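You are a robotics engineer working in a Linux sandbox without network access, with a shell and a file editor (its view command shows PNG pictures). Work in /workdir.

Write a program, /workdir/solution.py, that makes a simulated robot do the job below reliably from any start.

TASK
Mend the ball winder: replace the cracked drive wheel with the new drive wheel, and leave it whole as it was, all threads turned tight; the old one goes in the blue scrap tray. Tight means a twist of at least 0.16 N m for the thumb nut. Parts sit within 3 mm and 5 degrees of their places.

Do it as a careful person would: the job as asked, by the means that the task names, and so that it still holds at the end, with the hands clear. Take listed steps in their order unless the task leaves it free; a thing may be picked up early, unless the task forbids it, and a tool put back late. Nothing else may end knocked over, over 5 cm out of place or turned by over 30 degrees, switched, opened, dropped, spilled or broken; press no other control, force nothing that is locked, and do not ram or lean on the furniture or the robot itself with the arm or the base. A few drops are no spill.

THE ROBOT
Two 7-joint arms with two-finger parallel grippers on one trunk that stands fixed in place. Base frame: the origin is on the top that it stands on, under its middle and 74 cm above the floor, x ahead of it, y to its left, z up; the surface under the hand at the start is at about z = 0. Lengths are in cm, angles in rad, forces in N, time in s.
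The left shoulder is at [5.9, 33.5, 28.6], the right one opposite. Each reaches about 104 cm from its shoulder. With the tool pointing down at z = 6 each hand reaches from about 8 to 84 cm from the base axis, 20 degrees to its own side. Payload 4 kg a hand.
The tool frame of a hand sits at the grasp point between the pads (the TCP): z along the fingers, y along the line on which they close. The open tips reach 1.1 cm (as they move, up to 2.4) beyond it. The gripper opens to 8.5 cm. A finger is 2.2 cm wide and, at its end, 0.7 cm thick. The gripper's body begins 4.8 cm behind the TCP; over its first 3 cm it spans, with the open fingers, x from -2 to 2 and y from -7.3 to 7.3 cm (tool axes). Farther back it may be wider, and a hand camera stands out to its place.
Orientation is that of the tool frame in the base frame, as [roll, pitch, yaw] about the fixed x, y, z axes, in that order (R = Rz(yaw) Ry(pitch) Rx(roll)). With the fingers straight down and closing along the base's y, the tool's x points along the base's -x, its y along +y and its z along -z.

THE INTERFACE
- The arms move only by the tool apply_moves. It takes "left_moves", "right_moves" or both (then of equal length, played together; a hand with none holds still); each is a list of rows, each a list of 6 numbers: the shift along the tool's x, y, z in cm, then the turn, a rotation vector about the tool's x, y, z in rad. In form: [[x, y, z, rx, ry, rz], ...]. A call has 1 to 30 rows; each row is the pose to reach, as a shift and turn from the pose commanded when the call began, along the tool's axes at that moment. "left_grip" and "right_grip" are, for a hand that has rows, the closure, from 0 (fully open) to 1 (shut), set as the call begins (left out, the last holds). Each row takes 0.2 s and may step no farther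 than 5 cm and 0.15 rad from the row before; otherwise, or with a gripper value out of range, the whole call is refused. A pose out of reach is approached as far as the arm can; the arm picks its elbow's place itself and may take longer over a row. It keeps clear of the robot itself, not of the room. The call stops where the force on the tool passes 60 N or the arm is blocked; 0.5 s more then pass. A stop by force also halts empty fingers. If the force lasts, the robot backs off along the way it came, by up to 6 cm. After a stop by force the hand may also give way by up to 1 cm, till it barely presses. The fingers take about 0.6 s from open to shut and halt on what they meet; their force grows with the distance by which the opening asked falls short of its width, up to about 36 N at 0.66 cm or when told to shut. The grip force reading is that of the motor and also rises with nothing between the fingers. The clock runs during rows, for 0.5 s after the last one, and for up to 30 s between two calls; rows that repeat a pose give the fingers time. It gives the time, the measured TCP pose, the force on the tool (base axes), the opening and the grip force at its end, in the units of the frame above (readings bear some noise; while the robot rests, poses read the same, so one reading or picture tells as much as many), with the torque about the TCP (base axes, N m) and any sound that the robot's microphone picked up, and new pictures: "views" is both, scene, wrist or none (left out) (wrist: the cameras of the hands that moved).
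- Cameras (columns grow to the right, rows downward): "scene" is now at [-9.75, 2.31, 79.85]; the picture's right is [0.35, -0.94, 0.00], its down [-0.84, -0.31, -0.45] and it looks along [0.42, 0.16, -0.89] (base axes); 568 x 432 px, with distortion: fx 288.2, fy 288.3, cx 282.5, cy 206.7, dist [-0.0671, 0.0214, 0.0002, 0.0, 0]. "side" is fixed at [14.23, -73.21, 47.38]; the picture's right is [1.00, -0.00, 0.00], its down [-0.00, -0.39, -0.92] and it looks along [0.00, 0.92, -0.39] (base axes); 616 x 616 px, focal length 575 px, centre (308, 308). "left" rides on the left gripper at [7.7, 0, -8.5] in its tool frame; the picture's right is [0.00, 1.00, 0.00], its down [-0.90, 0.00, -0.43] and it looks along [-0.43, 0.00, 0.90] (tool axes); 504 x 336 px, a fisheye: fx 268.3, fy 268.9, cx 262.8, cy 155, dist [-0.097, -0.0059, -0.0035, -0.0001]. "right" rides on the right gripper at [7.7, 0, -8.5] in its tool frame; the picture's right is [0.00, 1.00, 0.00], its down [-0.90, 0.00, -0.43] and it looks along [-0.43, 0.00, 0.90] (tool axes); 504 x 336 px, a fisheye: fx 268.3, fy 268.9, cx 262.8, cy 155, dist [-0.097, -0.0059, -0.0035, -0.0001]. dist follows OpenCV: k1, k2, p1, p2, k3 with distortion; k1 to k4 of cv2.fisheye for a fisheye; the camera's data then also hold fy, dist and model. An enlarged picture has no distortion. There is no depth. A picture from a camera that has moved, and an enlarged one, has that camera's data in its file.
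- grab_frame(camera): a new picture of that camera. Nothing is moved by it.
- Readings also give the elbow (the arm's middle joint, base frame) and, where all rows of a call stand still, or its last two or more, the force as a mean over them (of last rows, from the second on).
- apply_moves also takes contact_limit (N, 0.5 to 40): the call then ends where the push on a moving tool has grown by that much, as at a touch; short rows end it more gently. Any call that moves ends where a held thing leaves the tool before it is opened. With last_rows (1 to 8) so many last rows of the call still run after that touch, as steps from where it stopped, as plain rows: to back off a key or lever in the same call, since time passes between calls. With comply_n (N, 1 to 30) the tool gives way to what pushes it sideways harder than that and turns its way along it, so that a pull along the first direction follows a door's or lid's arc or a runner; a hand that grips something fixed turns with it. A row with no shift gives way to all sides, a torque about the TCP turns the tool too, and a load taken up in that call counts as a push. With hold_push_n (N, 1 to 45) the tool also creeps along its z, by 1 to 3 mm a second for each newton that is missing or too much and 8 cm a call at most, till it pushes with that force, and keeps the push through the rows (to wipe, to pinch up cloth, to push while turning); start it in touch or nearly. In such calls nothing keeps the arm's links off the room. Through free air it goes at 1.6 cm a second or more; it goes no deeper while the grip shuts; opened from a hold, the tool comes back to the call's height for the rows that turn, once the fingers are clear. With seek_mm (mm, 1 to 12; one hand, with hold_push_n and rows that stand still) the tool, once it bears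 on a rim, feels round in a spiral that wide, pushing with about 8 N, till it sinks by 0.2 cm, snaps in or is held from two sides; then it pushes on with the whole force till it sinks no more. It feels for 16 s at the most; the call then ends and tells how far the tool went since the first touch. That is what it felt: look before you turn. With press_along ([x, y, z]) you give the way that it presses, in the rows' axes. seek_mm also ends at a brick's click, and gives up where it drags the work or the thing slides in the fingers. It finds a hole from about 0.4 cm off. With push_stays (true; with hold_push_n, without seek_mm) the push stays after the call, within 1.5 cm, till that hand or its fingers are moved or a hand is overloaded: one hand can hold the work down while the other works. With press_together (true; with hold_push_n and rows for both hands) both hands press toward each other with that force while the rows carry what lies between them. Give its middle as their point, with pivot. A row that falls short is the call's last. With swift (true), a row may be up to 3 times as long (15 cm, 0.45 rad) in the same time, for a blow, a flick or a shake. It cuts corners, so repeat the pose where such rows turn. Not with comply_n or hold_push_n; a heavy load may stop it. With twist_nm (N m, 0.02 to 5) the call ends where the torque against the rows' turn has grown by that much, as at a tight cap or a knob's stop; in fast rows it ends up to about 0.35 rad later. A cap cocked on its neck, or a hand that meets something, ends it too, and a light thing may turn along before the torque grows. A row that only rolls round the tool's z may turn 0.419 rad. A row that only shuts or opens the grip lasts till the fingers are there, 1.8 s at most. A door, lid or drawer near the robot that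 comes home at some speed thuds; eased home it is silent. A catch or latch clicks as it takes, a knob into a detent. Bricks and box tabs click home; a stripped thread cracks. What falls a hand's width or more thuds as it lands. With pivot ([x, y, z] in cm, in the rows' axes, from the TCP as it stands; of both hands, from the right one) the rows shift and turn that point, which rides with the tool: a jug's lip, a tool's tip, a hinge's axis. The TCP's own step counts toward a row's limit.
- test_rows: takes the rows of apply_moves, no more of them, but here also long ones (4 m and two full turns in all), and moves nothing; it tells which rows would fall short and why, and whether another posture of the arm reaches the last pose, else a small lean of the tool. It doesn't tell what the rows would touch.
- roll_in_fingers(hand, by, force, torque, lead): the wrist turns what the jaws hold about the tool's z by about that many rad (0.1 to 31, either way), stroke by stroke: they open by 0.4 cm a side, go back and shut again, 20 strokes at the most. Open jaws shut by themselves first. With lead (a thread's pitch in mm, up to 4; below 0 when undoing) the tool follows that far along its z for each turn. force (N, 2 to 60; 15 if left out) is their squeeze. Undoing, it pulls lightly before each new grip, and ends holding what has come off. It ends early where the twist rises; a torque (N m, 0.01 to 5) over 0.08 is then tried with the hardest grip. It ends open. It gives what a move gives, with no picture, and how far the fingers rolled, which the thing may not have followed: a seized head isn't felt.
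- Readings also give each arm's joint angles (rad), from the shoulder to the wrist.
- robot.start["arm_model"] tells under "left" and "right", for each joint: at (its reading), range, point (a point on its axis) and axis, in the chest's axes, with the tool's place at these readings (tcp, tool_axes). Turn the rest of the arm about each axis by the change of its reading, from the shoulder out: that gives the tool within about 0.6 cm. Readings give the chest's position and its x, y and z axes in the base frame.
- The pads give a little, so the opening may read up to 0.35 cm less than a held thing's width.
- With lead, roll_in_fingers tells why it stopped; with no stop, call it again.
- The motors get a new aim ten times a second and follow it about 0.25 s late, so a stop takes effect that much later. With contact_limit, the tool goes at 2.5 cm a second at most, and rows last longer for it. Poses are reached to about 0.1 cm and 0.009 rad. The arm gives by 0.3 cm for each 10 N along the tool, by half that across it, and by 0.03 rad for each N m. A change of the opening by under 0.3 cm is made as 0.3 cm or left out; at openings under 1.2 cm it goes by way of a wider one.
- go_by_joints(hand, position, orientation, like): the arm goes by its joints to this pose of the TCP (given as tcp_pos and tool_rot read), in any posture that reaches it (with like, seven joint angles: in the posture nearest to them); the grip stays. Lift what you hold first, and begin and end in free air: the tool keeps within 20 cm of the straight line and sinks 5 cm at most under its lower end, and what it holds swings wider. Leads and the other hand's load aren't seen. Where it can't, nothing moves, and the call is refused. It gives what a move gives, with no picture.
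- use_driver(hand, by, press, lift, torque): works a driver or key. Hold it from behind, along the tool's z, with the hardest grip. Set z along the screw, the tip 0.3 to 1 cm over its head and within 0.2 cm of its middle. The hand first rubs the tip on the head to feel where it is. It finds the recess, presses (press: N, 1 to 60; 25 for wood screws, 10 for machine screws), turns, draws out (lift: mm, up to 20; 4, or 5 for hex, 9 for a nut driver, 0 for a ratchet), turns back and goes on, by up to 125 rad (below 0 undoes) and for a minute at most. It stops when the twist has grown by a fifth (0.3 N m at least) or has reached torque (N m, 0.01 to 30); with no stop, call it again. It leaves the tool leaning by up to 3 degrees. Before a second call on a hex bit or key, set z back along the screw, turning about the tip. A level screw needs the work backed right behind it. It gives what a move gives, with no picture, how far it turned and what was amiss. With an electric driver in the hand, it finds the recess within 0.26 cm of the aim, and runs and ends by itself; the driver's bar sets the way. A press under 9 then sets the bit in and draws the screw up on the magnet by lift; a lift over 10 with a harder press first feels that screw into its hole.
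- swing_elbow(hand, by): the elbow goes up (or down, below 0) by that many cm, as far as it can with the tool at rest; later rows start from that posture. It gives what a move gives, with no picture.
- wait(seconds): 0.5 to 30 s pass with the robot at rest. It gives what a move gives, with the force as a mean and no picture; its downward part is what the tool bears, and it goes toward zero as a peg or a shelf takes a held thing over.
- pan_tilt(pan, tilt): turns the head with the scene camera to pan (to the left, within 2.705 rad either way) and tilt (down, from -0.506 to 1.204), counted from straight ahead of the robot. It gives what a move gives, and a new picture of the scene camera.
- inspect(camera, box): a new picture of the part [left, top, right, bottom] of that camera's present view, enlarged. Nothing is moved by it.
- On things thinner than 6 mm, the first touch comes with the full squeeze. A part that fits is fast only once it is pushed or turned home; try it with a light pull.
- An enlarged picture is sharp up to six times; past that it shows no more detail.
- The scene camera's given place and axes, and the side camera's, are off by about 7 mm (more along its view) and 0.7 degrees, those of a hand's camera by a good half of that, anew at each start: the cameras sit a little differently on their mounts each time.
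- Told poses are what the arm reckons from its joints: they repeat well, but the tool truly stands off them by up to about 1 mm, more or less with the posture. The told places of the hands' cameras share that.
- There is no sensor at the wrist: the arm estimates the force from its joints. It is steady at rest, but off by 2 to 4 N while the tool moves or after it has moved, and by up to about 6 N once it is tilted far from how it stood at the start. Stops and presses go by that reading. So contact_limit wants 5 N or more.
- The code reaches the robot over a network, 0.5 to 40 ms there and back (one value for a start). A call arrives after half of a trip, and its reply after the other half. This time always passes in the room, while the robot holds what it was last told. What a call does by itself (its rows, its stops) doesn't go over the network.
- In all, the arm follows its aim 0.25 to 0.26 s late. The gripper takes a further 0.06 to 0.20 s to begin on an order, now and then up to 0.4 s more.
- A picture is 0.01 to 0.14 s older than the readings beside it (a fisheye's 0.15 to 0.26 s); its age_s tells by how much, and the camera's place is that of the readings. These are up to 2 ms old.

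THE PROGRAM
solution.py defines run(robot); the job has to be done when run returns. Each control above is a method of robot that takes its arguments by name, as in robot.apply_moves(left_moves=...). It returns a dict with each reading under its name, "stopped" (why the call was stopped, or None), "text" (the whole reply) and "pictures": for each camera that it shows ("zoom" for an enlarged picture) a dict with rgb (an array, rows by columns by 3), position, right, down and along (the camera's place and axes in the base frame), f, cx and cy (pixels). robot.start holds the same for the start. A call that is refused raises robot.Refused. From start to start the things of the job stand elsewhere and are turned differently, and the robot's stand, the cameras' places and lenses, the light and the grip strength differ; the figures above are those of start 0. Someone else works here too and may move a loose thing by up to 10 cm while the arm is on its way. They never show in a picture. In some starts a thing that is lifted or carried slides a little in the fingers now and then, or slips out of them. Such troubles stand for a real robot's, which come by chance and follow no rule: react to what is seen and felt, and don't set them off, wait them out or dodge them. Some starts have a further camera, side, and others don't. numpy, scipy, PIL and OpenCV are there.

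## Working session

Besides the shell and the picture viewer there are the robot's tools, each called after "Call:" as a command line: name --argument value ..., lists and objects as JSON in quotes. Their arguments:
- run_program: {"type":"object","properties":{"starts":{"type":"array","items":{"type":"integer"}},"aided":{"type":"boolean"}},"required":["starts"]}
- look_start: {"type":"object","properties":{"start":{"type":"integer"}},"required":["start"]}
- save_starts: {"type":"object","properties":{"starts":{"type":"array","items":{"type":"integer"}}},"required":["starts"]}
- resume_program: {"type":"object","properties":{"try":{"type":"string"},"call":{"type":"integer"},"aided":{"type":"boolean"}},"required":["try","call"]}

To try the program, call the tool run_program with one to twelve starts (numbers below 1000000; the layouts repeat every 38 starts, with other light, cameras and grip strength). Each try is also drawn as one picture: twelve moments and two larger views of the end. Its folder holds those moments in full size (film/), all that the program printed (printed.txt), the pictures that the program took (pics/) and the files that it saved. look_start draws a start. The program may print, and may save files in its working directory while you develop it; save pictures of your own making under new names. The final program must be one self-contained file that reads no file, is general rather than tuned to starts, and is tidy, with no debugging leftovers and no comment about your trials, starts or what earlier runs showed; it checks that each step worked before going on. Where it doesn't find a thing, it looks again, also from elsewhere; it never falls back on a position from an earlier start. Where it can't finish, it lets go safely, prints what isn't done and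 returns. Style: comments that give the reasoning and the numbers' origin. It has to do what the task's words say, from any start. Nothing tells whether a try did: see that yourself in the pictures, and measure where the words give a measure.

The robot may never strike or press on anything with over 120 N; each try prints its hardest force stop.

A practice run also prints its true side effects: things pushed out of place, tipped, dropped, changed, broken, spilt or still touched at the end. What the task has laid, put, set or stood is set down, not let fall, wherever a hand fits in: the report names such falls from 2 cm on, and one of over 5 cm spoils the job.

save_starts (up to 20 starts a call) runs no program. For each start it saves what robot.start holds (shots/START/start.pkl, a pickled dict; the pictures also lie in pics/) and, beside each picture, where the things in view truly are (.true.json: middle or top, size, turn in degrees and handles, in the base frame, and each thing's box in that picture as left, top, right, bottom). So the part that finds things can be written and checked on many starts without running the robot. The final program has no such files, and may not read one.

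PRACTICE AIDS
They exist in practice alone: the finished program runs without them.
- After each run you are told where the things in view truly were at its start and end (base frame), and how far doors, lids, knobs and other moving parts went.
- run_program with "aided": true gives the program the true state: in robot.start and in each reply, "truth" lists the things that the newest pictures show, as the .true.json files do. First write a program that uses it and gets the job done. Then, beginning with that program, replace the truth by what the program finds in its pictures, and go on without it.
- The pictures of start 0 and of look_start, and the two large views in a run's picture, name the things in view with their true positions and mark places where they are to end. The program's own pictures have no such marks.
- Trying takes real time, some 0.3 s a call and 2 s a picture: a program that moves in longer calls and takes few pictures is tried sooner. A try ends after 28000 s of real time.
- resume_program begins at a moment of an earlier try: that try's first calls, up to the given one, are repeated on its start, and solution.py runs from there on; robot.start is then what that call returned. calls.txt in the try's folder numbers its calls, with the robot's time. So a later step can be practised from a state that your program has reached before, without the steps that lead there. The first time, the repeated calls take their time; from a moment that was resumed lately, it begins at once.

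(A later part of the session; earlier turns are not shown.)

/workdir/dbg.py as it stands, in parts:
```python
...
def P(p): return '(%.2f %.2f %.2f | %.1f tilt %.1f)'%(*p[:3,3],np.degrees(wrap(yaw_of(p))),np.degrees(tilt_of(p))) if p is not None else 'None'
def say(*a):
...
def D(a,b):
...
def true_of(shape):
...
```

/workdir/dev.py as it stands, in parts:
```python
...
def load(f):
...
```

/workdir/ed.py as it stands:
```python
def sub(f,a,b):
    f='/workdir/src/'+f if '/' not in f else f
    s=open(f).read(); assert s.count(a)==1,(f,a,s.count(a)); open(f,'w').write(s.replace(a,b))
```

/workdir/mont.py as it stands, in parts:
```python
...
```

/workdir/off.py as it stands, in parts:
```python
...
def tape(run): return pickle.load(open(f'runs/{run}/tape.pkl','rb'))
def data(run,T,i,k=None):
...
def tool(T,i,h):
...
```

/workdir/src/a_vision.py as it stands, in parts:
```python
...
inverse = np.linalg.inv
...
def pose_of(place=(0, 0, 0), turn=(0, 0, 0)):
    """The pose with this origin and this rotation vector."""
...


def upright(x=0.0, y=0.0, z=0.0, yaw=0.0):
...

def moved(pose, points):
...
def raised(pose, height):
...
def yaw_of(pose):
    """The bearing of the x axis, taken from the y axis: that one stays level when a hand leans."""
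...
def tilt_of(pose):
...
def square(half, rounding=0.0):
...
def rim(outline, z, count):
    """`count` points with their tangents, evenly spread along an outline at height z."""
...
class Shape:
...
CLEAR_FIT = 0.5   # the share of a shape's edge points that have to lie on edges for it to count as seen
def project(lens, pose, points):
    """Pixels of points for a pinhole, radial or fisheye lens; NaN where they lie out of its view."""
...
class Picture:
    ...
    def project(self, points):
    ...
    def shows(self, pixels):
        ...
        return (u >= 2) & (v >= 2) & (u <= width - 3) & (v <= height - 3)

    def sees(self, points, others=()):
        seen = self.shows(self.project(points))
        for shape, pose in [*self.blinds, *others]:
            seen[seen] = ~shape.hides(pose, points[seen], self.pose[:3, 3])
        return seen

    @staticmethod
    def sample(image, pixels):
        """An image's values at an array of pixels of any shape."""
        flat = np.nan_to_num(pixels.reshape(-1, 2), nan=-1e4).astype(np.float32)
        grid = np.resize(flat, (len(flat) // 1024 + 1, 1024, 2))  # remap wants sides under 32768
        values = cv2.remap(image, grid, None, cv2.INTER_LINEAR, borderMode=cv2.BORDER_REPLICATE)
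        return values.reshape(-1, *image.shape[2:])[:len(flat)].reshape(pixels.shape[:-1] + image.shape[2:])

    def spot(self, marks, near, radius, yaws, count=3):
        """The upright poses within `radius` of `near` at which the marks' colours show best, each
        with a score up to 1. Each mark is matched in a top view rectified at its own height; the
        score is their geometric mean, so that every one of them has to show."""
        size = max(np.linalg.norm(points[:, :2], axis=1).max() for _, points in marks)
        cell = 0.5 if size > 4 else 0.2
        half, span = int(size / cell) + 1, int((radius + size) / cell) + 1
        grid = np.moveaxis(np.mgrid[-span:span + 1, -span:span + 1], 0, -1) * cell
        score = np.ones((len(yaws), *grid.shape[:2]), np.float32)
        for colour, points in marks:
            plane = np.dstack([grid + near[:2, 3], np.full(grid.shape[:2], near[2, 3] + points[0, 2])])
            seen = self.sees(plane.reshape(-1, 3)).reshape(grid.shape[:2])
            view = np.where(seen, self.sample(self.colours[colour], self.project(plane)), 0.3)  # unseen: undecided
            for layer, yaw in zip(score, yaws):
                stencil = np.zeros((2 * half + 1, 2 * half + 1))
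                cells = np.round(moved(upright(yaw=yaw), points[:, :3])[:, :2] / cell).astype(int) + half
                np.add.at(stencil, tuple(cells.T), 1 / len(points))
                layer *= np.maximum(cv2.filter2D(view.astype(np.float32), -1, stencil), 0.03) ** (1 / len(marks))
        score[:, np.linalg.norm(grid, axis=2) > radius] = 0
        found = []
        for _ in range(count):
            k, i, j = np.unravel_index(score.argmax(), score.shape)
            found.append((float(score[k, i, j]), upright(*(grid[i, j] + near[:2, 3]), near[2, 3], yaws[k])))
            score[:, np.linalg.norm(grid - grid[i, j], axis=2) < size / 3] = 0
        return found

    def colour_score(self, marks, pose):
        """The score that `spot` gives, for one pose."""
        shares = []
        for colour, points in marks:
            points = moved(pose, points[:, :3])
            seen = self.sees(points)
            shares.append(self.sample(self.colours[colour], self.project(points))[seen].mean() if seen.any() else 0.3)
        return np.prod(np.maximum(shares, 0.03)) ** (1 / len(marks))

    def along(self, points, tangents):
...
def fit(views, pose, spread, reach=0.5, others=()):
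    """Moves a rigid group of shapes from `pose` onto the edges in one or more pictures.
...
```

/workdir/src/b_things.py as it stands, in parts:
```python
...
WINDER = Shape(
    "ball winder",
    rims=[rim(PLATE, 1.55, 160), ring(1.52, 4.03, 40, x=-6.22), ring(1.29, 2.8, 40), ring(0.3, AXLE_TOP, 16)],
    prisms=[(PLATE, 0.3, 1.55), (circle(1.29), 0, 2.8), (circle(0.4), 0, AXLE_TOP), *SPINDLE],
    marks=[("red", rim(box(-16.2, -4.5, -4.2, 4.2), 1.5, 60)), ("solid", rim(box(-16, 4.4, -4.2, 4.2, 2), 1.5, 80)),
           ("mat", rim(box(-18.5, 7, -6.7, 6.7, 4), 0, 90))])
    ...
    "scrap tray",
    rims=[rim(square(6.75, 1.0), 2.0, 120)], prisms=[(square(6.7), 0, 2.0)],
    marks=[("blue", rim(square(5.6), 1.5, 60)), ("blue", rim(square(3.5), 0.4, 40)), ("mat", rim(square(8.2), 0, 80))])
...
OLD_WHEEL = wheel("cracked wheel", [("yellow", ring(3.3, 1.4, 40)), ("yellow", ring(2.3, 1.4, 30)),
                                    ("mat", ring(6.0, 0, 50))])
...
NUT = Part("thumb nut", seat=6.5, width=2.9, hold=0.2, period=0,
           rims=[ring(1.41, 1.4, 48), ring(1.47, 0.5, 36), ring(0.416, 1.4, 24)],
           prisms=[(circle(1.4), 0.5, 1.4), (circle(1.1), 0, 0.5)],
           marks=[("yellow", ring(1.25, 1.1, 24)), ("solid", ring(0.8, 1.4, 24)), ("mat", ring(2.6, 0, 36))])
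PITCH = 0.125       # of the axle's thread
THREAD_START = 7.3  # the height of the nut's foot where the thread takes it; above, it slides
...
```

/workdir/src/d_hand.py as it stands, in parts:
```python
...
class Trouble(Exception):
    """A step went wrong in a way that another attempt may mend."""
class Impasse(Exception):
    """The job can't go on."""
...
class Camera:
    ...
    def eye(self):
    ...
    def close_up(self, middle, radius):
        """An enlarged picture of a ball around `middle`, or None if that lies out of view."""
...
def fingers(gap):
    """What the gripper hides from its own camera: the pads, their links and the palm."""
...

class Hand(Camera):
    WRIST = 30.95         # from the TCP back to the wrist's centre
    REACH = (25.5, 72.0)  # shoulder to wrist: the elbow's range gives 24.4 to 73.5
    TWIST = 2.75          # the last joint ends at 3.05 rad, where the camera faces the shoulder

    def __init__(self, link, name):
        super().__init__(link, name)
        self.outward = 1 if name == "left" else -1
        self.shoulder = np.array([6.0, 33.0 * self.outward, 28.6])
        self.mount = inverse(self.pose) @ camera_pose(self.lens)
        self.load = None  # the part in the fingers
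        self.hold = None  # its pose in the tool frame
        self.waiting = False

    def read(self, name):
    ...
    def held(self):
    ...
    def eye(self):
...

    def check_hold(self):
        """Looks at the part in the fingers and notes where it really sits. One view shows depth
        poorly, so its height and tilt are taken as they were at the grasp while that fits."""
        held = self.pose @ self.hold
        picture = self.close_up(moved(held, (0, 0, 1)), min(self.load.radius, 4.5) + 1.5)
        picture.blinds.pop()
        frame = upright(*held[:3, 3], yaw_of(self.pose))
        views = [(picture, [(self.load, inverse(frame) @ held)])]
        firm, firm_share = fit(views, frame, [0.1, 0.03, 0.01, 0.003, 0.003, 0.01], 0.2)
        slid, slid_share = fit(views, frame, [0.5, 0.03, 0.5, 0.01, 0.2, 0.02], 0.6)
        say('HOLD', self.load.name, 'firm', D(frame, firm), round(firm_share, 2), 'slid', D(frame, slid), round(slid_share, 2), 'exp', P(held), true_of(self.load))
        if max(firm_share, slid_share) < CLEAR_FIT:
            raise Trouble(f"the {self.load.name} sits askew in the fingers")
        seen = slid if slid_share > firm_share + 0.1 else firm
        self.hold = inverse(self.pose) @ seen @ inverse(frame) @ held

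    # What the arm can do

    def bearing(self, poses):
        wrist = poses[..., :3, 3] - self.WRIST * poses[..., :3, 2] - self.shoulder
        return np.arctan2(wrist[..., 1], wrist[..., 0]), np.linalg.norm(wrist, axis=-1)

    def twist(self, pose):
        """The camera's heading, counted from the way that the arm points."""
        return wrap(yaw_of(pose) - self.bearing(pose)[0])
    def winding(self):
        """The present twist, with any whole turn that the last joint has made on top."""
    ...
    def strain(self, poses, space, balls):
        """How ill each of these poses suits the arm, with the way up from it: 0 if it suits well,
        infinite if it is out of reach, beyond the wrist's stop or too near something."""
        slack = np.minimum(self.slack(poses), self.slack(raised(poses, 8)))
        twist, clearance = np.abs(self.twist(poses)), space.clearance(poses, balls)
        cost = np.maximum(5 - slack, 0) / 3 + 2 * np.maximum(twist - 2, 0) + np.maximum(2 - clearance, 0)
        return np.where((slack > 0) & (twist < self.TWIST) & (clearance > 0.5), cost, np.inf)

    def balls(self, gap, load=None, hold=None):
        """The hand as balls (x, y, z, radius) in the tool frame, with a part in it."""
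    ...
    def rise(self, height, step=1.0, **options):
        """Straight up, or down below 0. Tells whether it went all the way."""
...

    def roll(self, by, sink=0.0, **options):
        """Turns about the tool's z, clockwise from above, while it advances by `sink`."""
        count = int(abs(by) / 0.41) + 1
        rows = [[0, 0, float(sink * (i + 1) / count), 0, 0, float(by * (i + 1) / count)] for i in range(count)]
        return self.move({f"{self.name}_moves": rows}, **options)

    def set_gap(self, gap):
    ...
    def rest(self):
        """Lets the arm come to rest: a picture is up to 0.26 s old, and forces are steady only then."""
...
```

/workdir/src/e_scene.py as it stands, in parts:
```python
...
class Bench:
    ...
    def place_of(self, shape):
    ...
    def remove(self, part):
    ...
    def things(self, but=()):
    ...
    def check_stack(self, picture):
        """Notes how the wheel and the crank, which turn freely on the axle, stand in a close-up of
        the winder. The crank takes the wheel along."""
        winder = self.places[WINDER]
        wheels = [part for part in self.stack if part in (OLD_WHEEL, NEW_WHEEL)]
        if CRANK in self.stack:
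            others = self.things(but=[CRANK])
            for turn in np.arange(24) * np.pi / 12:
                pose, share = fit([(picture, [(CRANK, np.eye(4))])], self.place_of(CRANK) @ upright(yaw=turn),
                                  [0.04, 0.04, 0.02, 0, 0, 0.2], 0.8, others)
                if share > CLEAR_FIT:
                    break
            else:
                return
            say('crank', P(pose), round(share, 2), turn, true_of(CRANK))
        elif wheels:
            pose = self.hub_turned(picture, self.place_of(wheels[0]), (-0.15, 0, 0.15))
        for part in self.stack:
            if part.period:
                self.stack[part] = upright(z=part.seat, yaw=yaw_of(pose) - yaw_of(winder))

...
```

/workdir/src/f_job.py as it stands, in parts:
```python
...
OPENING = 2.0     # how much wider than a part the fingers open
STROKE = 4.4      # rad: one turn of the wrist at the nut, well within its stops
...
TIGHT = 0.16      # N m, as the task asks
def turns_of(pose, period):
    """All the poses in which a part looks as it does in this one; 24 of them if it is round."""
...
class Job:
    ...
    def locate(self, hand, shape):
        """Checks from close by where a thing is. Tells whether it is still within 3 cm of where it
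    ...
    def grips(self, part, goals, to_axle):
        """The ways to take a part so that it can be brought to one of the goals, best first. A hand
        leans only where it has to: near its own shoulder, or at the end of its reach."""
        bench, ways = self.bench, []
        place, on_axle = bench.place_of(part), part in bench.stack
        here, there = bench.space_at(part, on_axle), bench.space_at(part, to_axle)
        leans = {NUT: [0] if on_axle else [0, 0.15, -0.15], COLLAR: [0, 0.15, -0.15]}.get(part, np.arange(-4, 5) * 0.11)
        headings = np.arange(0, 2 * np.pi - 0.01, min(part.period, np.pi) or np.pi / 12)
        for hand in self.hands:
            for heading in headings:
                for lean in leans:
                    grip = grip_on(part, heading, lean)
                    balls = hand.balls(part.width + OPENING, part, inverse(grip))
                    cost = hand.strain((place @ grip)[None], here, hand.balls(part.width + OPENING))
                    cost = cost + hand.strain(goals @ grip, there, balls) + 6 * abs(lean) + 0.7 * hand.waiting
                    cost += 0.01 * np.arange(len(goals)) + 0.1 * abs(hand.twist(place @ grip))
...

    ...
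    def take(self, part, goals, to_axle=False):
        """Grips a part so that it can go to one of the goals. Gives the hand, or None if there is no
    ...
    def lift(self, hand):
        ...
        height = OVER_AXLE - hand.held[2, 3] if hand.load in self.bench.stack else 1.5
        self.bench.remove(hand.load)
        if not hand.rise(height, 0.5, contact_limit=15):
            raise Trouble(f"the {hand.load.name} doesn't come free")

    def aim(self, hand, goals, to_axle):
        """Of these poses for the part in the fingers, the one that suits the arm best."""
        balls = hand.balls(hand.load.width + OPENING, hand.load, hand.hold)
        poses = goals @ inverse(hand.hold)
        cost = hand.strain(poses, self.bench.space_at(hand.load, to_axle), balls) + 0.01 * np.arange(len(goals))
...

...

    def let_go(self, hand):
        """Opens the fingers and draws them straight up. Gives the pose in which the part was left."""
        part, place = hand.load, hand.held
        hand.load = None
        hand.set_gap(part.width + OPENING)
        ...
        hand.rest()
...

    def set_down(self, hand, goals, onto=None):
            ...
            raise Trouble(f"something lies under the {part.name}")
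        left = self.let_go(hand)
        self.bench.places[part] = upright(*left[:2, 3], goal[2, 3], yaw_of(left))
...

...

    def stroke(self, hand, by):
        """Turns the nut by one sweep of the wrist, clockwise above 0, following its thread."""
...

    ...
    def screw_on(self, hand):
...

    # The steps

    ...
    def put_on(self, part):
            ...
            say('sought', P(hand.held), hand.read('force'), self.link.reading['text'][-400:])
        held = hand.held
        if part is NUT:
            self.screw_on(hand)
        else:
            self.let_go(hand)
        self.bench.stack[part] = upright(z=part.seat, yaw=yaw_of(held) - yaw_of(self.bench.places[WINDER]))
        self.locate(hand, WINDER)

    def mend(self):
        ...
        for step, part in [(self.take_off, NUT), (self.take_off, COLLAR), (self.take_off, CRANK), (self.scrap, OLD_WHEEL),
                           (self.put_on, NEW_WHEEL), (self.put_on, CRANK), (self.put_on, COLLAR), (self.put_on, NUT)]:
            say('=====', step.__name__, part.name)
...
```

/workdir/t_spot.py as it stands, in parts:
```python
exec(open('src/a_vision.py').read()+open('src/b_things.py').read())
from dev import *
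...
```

View /workdir/v/a.png

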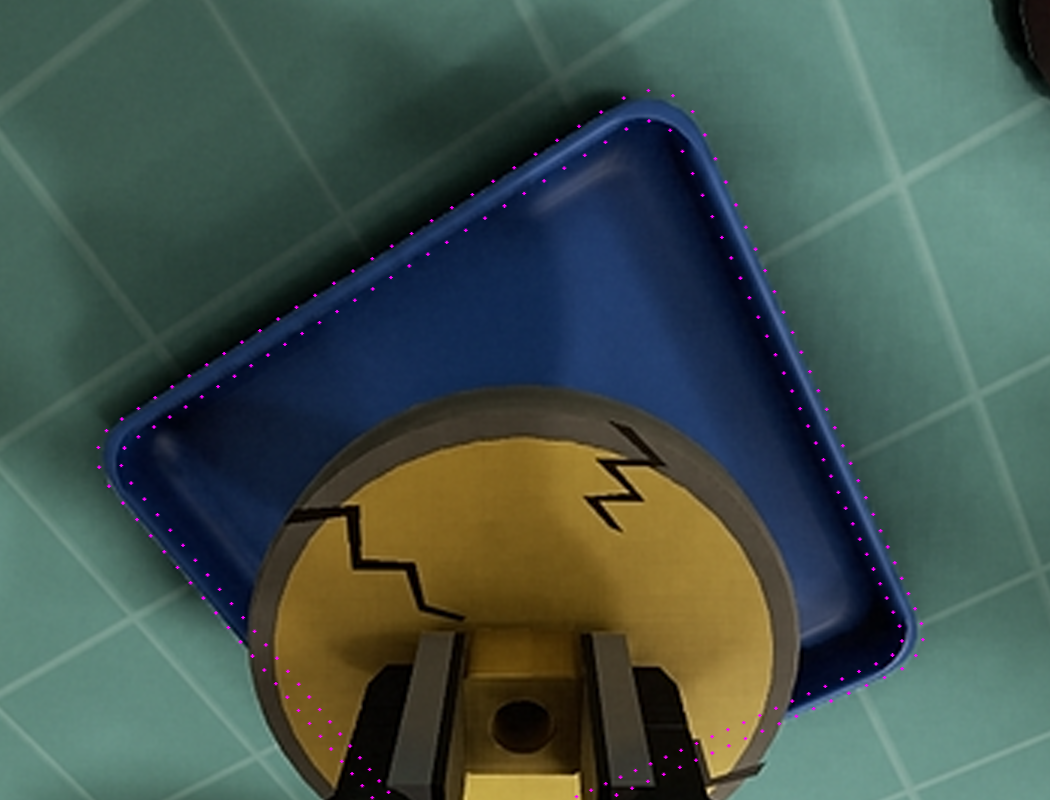

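```bash
cd /workdir; cat > /tmp/a.py <<'E'
exec(open('off.py').read())
import re
def mount(run,h):
    for l in open(f'runs/{run}/log.txt'):
        if f'calibrate {h} True' in l:
            a,b=re.findall(r'\[([^\]]*)\]',l)[1:]; return pose_of([float(x) for x in a.split()],[float(x) for x in b.split()])
V=[]
for run,i,xy,h in (('014_start1',164,(20.2,25),'right'),('014_start6',160,(25.2,15),'left'),('014_start5',158,(4.8,-20),'left')):
    T=tape(run); d=data(run,T,i); t=tool(T,i,h)
    print([k for k in T[i][1].items()])
    w=[x for x in T[i][2]['truth'] if x['name']=='cracked drive wheel'][0]['centre']
    V.append((Picture(d,t@mount(run,h),[(fingers(1.8),t),(OLD_WHEEL,upright(w[0],w[1],w[2]-1.4))]),upright(*xy)))
for half in np.arange(6.2,6.85,0.05):
    o=[]
    for r in (1.0,1.3,1.6):
      for p,at in V:
        f,s=fit([(p,[(Shape(rims=[rim(square(half,r-6.7+half),2.0,120)]),np.eye(4))])],at,[.05,.05,.02,0,0,.01],0.12); o.append(round(s,2))
    print(round(half,2),o)
E
python3 /tmp/a.py
```

```text
[('camera', 'right'), ('box', [103, 0, 416, 312])]
[('camera', 'left'), ('box', [101, 0, 418, 317])]
[('camera', 'left'), ('box', [99, 0, 431, 332])]
6.2 [0.15, 0.09, 0.6, 0.19, 0.07, 0.65, 0.1, 0.06, 0.59]
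6.25 [0.37, 0.38, 0.59, 0.33, 0.36, 0.62, 0.35, 0.38, 0.58]
6.3 [0.55, 0.42, 0.58, 0.59, 0.4, 0.55, 0.7, 0.43, 0.56]
6.35 [0.7, 0.62, 0.63, 0.75, 0.66, 0.61, 0.69, 0.62, 0.63]
6.4 [0.71, 0.62, 0.68, 0.75, 0.67, 0.72, 0.7, 0.6, 0.7]
6.45 [0.73, 0.86, 0.69, 0.79, 0.88, 0.76, 0.68, 0.82, 0.67]
6.5 [0.73, 0.54, 0.71, 0.81, 0.62, 0.74, 0.76, 0.79, 0.67]
6.55 [0.72, 0.87, 0.86, 0.7, 0.91, 0.89, 0.69, 0.87, 0.84]
6.6 [0.87, 0.86, 0.84, 0.91, 0.93, 0.84, 0.84, 0.88, 0.86]
6.65 [0.77, 0.51, 0.26, 0.76, 0.44, 0.45, 0.74, 0.4, 0.3]
6.7 [0.8, 0.65, 0.8, 0.85, 0.76, 0.9, 0.77, 0.66, 0.8]
6.75 [0.66, 0.47, 0.74, 0.79, 0.53, 0.85, 0.68, 0.55, 0.79]
6.8 [0.66, 0.35, 0.64, 0.69, 0.4, 0.69, 0.65, 0.34, 0.73]
```

```bash
cd /workdir; python3 - <<'E'
from ed import sub
import re
sub('b_things.py',"rims=[rim(square(6.75, 1.0), 2.0, 120)], prisms","rims=[rim(square(6.63, 1.3), 2.0, 120), rim(square(6.4, 1.0), 2.0, 60)], prisms")
sub('a_vision.py','''            view = np.where(seen, self.sample(self.colours[colour], self.project(plane)), 0.3)  # unseen: undecided
''','''            view = np.dstack([seen * self.sample(self.colours[colour], self.project(plane)), seen]).astype(np.float32)
''')
sub('a_vision.py','''                layer *= np.maximum(cv2.filter2D(view.astype(np.float32), -1, stencil), 0.03) ** (1 / len(marks))
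''','''                shown = cv2.filter2D(view, -1, stencil)
                layer *= self.verdict(shown[..., 0], shown[..., 1]) ** (1 / len(marks))
''')
sub('a_vision.py','''            shares.append(self.sample(self.colours[colour], self.project(points))[seen].mean() if seen.any() else 0.3)
        return np.prod(np.maximum(shares, 0.03)) ** (1 / len(marks))
''','''            shares.append(self.verdict(np.mean(seen * self.sample(self.colours[colour], self.project(points))), seen.mean()))
        return np.prod(shares) ** (1 / len(marks))
''')
sub('a_vision.py','''    def spot(self''','''    @staticmethod
    def verdict(right, seen):
        """A mark's score from the shares of it that have the right colour and that are in sight.
        What is hidden counts little; a mark wholly hidden scores 0.3."""
        unseen = 0.15 * (1 - seen)
        return np.maximum((right + 0.3 * unseen) / (seen + unseen), 0.03)

    def spot(self''')
s=open('src/d_hand.py').read()
a=s.index('    def check_hold'); b=s.index('    # What the arm can do')
s=s[:a]+'''    def view_of_load(self):
        picture = self.close_up(moved(self.held, (0, 0, 1)), min(self.load.radius, 4.5) + 1.5)
        picture.blinds.pop()
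        return picture

    def fit_load(self, picture, hold, spread, reach):
        """The hold that a picture shows. `spread` is along and about the level axes of the hand."""
        frame = upright(*(self.pose @ hold)[:3, 3], yaw_of(self.pose))
        local = inverse(frame) @ self.pose @ hold
        seen, share = fit([(picture, [(self.load, local)])], frame, spread, reach)
        return inverse(self.pose) @ seen @ local, share

    def note_hold(self):
        """Just after a grasp the part still stands upright at a known height, so a picture tells
        exactly where it sits. A free fit of it is kept for comparison."""
        picture = self.view_of_load()
        before = self.hold
        self.hold, share = self.fit_load(picture, self.hold, [0.1, 0.02, 0.005, 0.002, 0.002, 0.01], 0.2)
        self.first_seen, s2 = self.fit_load(picture, self.hold, FREE_TO_SLIDE, 0.2)
        say('NOTE', self.load.name, D(before, self.hold), round(share, 2), D(self.hold, self.first_seen), round(s2, 2))

    def check_hold(self):
        """Has the part slid in the fingers? One view shows depth poorly, but with the same error
        each time, so the change since the grasp is what counts."""
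        picture = self.view_of_load()
        seen, share = max((self.fit_load(picture, self.first_seen, FREE_TO_SLIDE, reach) for reach in (0.2, 0.8)),
                          key=lambda result: result[1])
        change = inverse(self.first_seen) @ seen
        say('HOLD', self.load.name, D(self.first_seen, seen), round(share, 2), 'exp', P(self.held), true_of(self.load))
        if share < CLEAR_FIT:
            raise Trouble(f"the {self.load.name} sits askew in the fingers")
        if np.linalg.norm(change[:3, 3]) > 0.15 or tilt_of(change) > 0.03:
            self.hold, self.first_seen = self.hold @ change, seen
            return False
        return True

'''+s[b:]
s=s.replace('''        self.hold = None  # its pose in the tool frame
''','''        self.hold = None  # its pose in the tool frame
        self.first_seen = None  # that pose as a picture showed it at the grasp
''')
s=s.replace('''class Hand(Camera):''','''FREE_TO_SLIDE = [0.5, 0.03, 0.5, 0.01, 0.2, 0.03]  # a part can slide along the pads and swing between them


class Hand(Camera):''')
s=s.replace("cost = np.maximum(5 - slack, 0) / 3 + 2","cost = (np.maximum(12 - slack, 0) / 8) ** 2 + 2")
s=s.replace('''    def roll(self, by, sink=0.0, **options):''','''    def roll(self, by, sink=0.0, step=0.41, **options):''').replace("count = int(abs(by) / 0.41) + 1","count = int(abs(by) / step) + 1")
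open('src/d_hand.py','w').write(s)

sub('e_scene.py','''        for part in self.stack:
            if part.period:''','''        if NUT in self.stack:  # it may be anywhere along its thread
            fits = [fit([(picture, [(NUT, np.eye(4))])], raised(winder, z), [0.03, 0.03, 0.3, 0, 0, 0], 0.3,
                        self.things(but=[NUT, WINDER])) for z in (NUT.seat, THREAD_START)]
            nut, share = max(fits, key=lambda result: result[1])
            say('nut', P(nut), round(share, 2), true_of(NUT))
            if share > CLEAR_FIT:
                self.stack[NUT] = upright(z=np.clip(nut[2, 3], NUT.seat, THREAD_START))
        for part in self.stack:
            if part.period:''')

s=open('src/f_job.py').read()
s=s.replace('''                    balls = hand.balls(part.width + OPENING, part, inverse(grip))
''','''                    balls = hand.balls(part.width + OPENING, None if to_axle else part, inverse(grip))
''').replace("+ 6 * abs(lean)","+ 8 * abs(lean)")
s=s.replace('''        balls = hand.balls(hand.load.width + OPENING, hand.load, hand.hold)
        poses''','''        balls = hand.balls(hand.load.width + OPENING, None if to_axle else hand.load, hand.hold)
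        poses''')
s=s.replace('''        self.bench.remove(hand.load)
''','''        hand.note_hold()
        self.bench.remove(hand.load)
''')
a=s.index('    def stroke('); b=s.index('    # The steps')
s=s[:a]+'''    def stroke(self, hand, by, step=0.41):
        """Takes a new grip on the nut and turns it by one sweep of the wrist, clockwise above 0,
        following its thread. Tells whether it turned freely."""
        hand.load = None
        hand.set_gap(NUT.width + 1.1)
        hand.roll(hand.winding() - by / 2)
        hand.set_gap(0)
        if abs(hand.gap - NUT.width) > 0.4:
            raise Trouble("the fingers have missed the thumb nut")
        foot = hand.held[2, 3]
        sink = np.clip(by * PITCH / (2 * np.pi), min(foot - THREAD_START - 0.1, 0), max(foot - NUT.seat + 0.05, 0))
        free = hand.roll(by, sink, step, twist_nm=0.2 if by > 0 else 1.0)
        say('stroke', hand.gap, hand.read('force'), hand.read('ft_torque'), hand.read('tcp_pos'), round(hand.winding(), 2))
        return free

    def strokes_to(self, hand, height):
        return abs(hand.held[2, 3] - height) / PITCH * 2 * np.pi / STROKE

    def unscrew(self, hand):
        """Turns the nut off its thread. A lift of 5 mm tells when it is off: while the thread still
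        holds, the winder's weight pulls back with about 15 N."""
        for _ in range(18):
            self.stroke(hand, -STROKE)
            if self.strokes_to(hand, THREAD_START + 0.1) < 1:
                pull = hand.read("force")[2]
                hand.rise(0.5, 0.15)
                say('pull', pull - hand.read("force")[2], hand.read('tcp_pos'))
                if pull - hand.read("force")[2] < 6:
                    hand.load = NUT
                    return
                hand.rise(-0.5, 0.15)
        raise Trouble("the thumb nut doesn't come off its thread")

    def twist_borne(self, hand):
        """Turns a little further against the nut, and measures at rest how hard: the reading's
        offset changes with every move, so it is compared with that after the fingers open."""
        hand.roll(0.06)
        hand.rest()
        loaded = hand.read("ft_torque")[2]
        hand.set_gap(NUT.width + 1.1)
        hand.rest()
        say('tight', loaded - hand.read("ft_torque")[2])
        return loaded - hand.read("ft_torque")[2]

    def tighten(self, part):
        hand = self.take(NUT, turns_of(self.bench.place_of(NUT), 0), to_axle=True)
        if hand is None:
            raise Impasse("I can't reach the thumb nut")
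        for _ in range(24):
            step = 0.15 if self.strokes_to(hand, NUT.seat) < 2.5 else 0.41  # slowly near the seat: a stop comes late
            if not self.stroke(hand, STROKE, step) and self.twist_borne(hand) > TIGHT + 0.06:
                break
        else:
            raise Trouble("the thumb nut doesn't get tight")
        self.let_go(hand, NUT)
        self.bench.stack[NUT] = upright(z=NUT.seat)
        self.locate(hand, WINDER)

'''+s[b:]
s=s.replace('''    def let_go(self, hand):
        """Opens the fingers and draws them straight up. Gives the pose in which the part was left."""
        part, place = hand.load, hand.held
''','''    def let_go(self, hand, part):
        """Opens the fingers and draws them straight up. Gives the pose in which the part was left."""
        place = hand.held
''').replace("left = self.let_go(hand)","left = self.let_go(hand, part)")
s=s.replace('''        held = hand.held
        if part is NUT:
            self.screw_on(hand)
        else:
            self.let_go(hand)
        self.bench.stack[part] = upright(z=part.seat, yaw=yaw_of(held) - yaw_of(self.bench.places[WINDER]))
''','''        left = self.let_go(hand, part)
        self.bench.stack[part] = upright(z=seat, yaw=yaw_of(left) - yaw_of(self.bench.places[WINDER]))
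''').replace("(self.put_on, NUT)]:","(self.put_on, NUT),\n                           (self.tighten, NUT)]:")
open('src/f_job.py','w').write(s)
E
./build.sh dbg
```

```text
(no output)
```

Call:
run_program --starts '[0,1,2,3,5,6]' --aided true

```text
start 0: the program ran to its end; ended at 499 s after 369 calls; force stops 0; side effects: none; picture: runs/016_start0/film.png
truly, at the start (base frame, cm): ball winder base middle [21.0, 12.3, 6.9], turned -40.0 degrees; drive wheel middle [14.3, -16.3, 1.4], turned 150.0 degrees; crank middle [27.4, 6.8, 6.6], turned -40.0 degrees; collar middle [25.4, 8.5, 6.1], turned -40.0 degrees; thumb nut middle [25.4, 8.5, 7.2], turned -40.0 degrees; cracked drive wheel middle [25.4, 8.5, 4.2], turned -40.0 degrees; blue scrap tray top [20.2, 35.0, 0.4], turned -90.0 degrees; wound wool ball middle [55.5, 60.0, 3.2], turned 10.0 degrees; wound wool ball middle [46.5, 43.0, 3.2], turned -40.0 degrees; wound wool ball middle [28.5, 58.0, 3.2], turned -90.0 degrees; leaflet middle [52.1, 5.0, 13.3], turned -84.0 degrees
truly, at the end (base frame, cm): ball winder base middle [21.2, 12.2, 6.9], turned -40.0 degrees; drive wheel middle [25.5, 8.6, 4.2], turned 132.0 degrees; crank middle [27.3, 6.7, 6.6], turned -48.0 degrees; collar middle [25.6, 8.5, 6.1], turned 43.0 degrees; thumb nut middle [25.6, 8.5, 7.2], turned -9.0 degrees; cracked drive wheel middle [20.0, 35.2, 1.8], turned -75.0 degrees; blue scrap tray top [20.2, 35.0, 0.4], turned -90.0 degrees; wound wool ball middle [28.5, 58.0, 3.2], turned -90.0 degrees; wound wool ball middle [28.5, -48.0, 3.2], turned 60.0 degrees; wound wool ball middle [46.5, 43.0, 3.2], turned -40.0 degrees; scrap tray middle [20.2, 35.0, 1.0], turned -90.0 degrees; wound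 wool ball middle [55.5, 60.0, 3.2], turned 10.0 degrees
calls 369 sim 498.6 real 597

start 1: the program ran to its end; ended at 526 s after 381 calls; force stops 0; side effects: none; picture: runs/016_start1/film.png
truly, at the start (base frame, cm): ball winder base middle [19.4, 1.9, 6.9], turned -138.0 degrees; drive wheel middle [19.9, -18.4, 1.4], turned -115.0 degrees; crank middle [13.2, -3.7, 6.6], turned -138.0 degrees; collar middle [15.1, -1.9, 6.1], turned -138.0 degrees; thumb nut middle [15.1, -1.9, 7.2], turned -138.0 degrees; cracked drive wheel middle [15.1, -1.9, 4.2], turned -138.0 degrees; blue scrap tray top [20.2, 25.0, 0.4], turned -90.0 degrees; leaflet middle [49.7, -6.6, 13.3], turned -72.0 degrees; wound wool ball middle [46.5, 33.0, 3.2], turned -40.0 degrees; scrap tray middle [20.2, 25.0, 1.0], turned -90.0 degrees; wound wool ball middle [46.5, -43.0, 3.2], turned 110.0 degrees
truly, at the end (base frame, cm): ball winder base middle [19.4, 1.8, 6.9], turned -137.0 degrees; drive wheel middle [15.1, -2.1, 4.2], turned -142.0 degrees; crank middle [13.0, -3.6, 6.6], turned -144.0 degrees; collar middle [15.1, -2.1, 6.1], turned -131.0 degrees; thumb nut middle [15.2, -2.1, 7.2], turned -17.0 degrees; cracked drive wheel middle [20.0, 25.0, 1.8], turned -121.0 degrees; blue scrap tray top [20.2, 25.0, 0.4], turned -90.0 degrees; wound wool ball middle [28.5, -58.0, 3.2], turned 60.0 degrees; wound wool ball middle [28.5, 48.0, 3.2], turned -90.0 degrees; wound wool ball middle [46.5, 33.0, 3.2], turned -40.0 degrees; wound wool ball middle [46.5, -43.0, 3.2], turned 110.0 degrees; wound wool ball middle [55.5, 50.0, 3.2], turned 10.0 degrees; wound wool ball middle [55.5, -60.0, 3.2], turned 160.0 degrees; scrap tray middle [20.2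, 25.0, 1.0], turned -90.0 degrees
calls 381 sim 526.4 real 629

start 2: the program ran to its end; ended at 186 s after 120 calls; force stops 0; side effects: none; picture: runs/016_start2/film.png
truly, at the start (base frame, cm): ball winder base middle [23.9, -20.8, 6.9], turned -170.0 degrees; drive wheel middle [22.7, -35.8, 1.4], turned 71.0 degrees; crank middle [15.6, -22.3, 6.6], turned -170.0 degrees; collar middle [18.2, -21.8, 6.1], turned -170.0 degrees; thumb nut middle [18.2, -21.8, 7.2], turned -170.0 degrees; cracked drive wheel middle [18.2, -21.8, 4.2], turned -170.0 degrees; blue scrap tray top [20.2, 5.0, 0.4], turned -90.0 degrees; leaflet middle [50.2, -20.7, 13.3], turned -97.0 degrees; wound wool ball middle [46.5, 13.0, 3.2], turned -40.0 degrees; wound wool ball middle [46.5, -63.0, 3.2], turned 110.0 degrees; wound wool ball middle [55.5, 30.0, 3.2], turned 10.0 degrees; wound wool ball middle [28.5, -78.0, 3.2], turned 60.0 degrees; scrap tray middle [20.2, 5.0, 1.0], turned -90.0 degrees
truly, at the end (base frame, cm): ball winder base middle [23.9, -20.8, 6.9], turned -170.0 degrees; drive wheel middle [22.7, -35.8, 1.4], turned 71.0 degrees; crank middle [15.6, -22.3, 6.6], turned -170.0 degrees; collar middle [5.5, -18.0, 0.5], turned -152.0 degrees; thumb nut middle [17.0, -9.0, 0.7], turned 130.0 degrees; cracked drive wheel middle [18.2, -21.8, 4.2], turned -170.0 degrees; blue scrap tray top [20.2, 5.0, 0.4], turned -90.0 degrees; scrap tray middle [20.2, 5.0, 1.0], turned -90.0 degrees; wound wool ball middle [28.5, -78.0, 3.2], turned 60.0 degrees; wound wool ball middle [46.5, -63.0, 3.2], turned 110.0 degrees; leaflet middle [50.2, -20.7, 13.3], turned -97.0 degrees
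EXC ValueError('zero-size array to reduction operation minimum which has no identity')
calls 120 sim 185.6 real 225

start 3: the program ran to its end; ended at 540 s after 392 calls; force stops 0; side effects: none; picture: runs/016_start3/film.png
truly, at the start (base frame, cm): ball winder base middle [28.2, 9.6, 6.9], turned -99.0 degrees; drive wheel middle [21.2, -20.4, 1.4], turned 133.0 degrees; crank middle [26.8, 1.3, 6.6], turned -99.0 degrees; collar middle [27.3, 3.9, 6.1], turned -99.0 degrees; thumb nut middle [27.3, 3.9, 7.2], turned -99.0 degrees; cracked drive wheel middle [27.3, 3.9, 4.2], turned -99.0 degrees; blue scrap tray top [25.2, 40.0, 0.4], turned -90.0 degrees; leaflet middle [54.3, 17.0, 13.3], turned -90.0 degrees; wound wool ball middle [51.5, 48.0, 3.2], turned -40.0 degrees; scrap tray middle [25.2, 40.0, 1.0], turned -90.0 degrees; wound wool ball middle [51.5, -28.0, 3.2], turned 110.0 degrees
truly, at the end (base frame, cm): ball winder base middle [28.1, 9.4, 6.9], turned -100.0 degrees; drive wheel middle [27.1, 3.8, 4.2], turned 72.0 degrees; crank middle [26.3, 1.3, 6.6], turned -108.0 degrees; collar middle [27.0, 3.7, 6.1], turned -17.0 degrees; thumb nut middle [27.0, 3.7, 7.2], turned -62.0 degrees; cracked drive wheel middle [25.6, 39.9, 1.8], turned 15.0 degrees; blue scrap tray top [25.2, 40.0, 0.4], turned -90.0 degrees; wound wool ball middle [33.5, 63.0, 3.2], turned -90.0 degrees; wound wool ball middle [33.5, -43.0, 3.2], turned 60.0 degrees; scrap tray middle [25.2, 40.0, 1.0], turned -90.0 degrees; sealed dye tub middle [35.5, -85.0, 4.2], turned -110.0 degrees; wound wool ball middle [51.5, 48.0, 3.2], turned -40.0 degrees
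calls 392 sim 540.2 real 664

start 5: the program ran to its end; ended at 516 s after 373 calls; force stops 0; side effects: none; picture: runs/016_start5/film.png
truly, at the start (base frame, cm): ball winder base middle [12.5, 4.7, 6.9], turned 83.0 degrees; drive wheel middle [22.7, 33.5, 1.4], turned -6.0 degrees; crank middle [13.5, 13.0, 6.6], turned 83.0 degrees; collar middle [13.2, 10.4, 6.1], turned 83.0 degrees; thumb nut middle [13.2, 10.4, 7.2], turned 83.0 degrees; cracked drive wheel middle [13.2, 10.4, 4.2], turned 83.0 degrees; blue scrap tray top [4.8, -20.0, 0.4], turned 90.0 degrees
truly, at the end (base frame, cm): ball winder base middle [12.6, 4.6, 6.9], turned 83.0 degrees; drive wheel middle [13.3, 10.4, 4.2], turned -16.0 degrees; crank middle [14.0, 13.0, 6.6], turned 74.0 degrees; collar middle [13.3, 10.4, 6.1], turned 75.0 degrees; thumb nut middle [13.3, 10.4, 7.2], turned 103.0 degrees; cracked drive wheel middle [4.6, -20.1, 1.8], turned -120.0 degrees; blue scrap tray top [4.8, -20.0, 0.4], turned 90.0 degrees; wound wool ball middle [-3.5, 63.0, 3.2], turned -120.0 degrees
calls 373 sim 516.1 real 627

start 6: the program ran to its end; ended at 501 s after 361 calls; force stops 0; side effects: none; picture: runs/016_start6/film.png
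truly, at the start (base frame, cm): ball winder base middle [12.9, -5.8, 6.9], turned -92.0 degrees; drive wheel middle [26.7, -46.4, 1.4], turned 140.0 degrees; crank middle [12.7, -14.2, 6.6], turned -92.0 degrees; collar middle [12.8, -11.6, 6.1], turned -92.0 degrees; thumb nut middle [12.8, -11.6, 7.2], turned -92.0 degrees; cracked drive wheel middle [12.8, -11.6, 4.2], turned -92.0 degrees; blue scrap tray top [25.2, 15.0, 0.4], turned -90.0 degrees; wound wool ball middle [33.5, -68.0, 3.2], turned 60.0 degrees; wound wool ball middle [51.5, -53.0, 3.2], turned 110.0 degrees; leaflet middle [58.6, -12.9, 13.3], turned -89.0 degrees; wound wool ball middle [60.5, -70.0, 3.2], turned 160.0 degrees; wound wool ball middle [51.5, 23.0, 3.2], turned -40.0 degrees
truly, at the end (base frame, cm): ball winder base middle [12.9, -5.9, 6.9], turned -92.0 degrees; drive wheel middle [12.7, -11.6, 4.2], turned 173.0 degrees; crank middle [12.3, -14.3, 6.6], turned -97.0 degrees; collar middle [12.8, -11.6, 6.1], turned 125.0 degrees; thumb nut middle [12.8, -11.6, 7.2], turned -137.0 degrees; cracked drive wheel middle [25.3, 14.8, 1.8], turned -46.0 degrees; blue scrap tray top [25.2, 15.0, 0.4], turned -90.0 degrees; wound wool ball middle [33.5, 38.0, 3.2], turned -90.0 degrees; wound wool ball middle [33.5, -68.0, 3.2], turned 60.0 degrees; wound wool ball middle [51.5, 23.0, 3.2], turned -40.0 degrees; wound wool ball middle [60.5, 40.0, 3.2], turned 10.0 degrees; scrap tray middle [25.2, 15.0, 1.0], turned -90.0 degrees; wound wool ball middle [51.5, -53.0, 3.2], turned 110.0 degrees
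calls 361 sim 501.5 real 617
```

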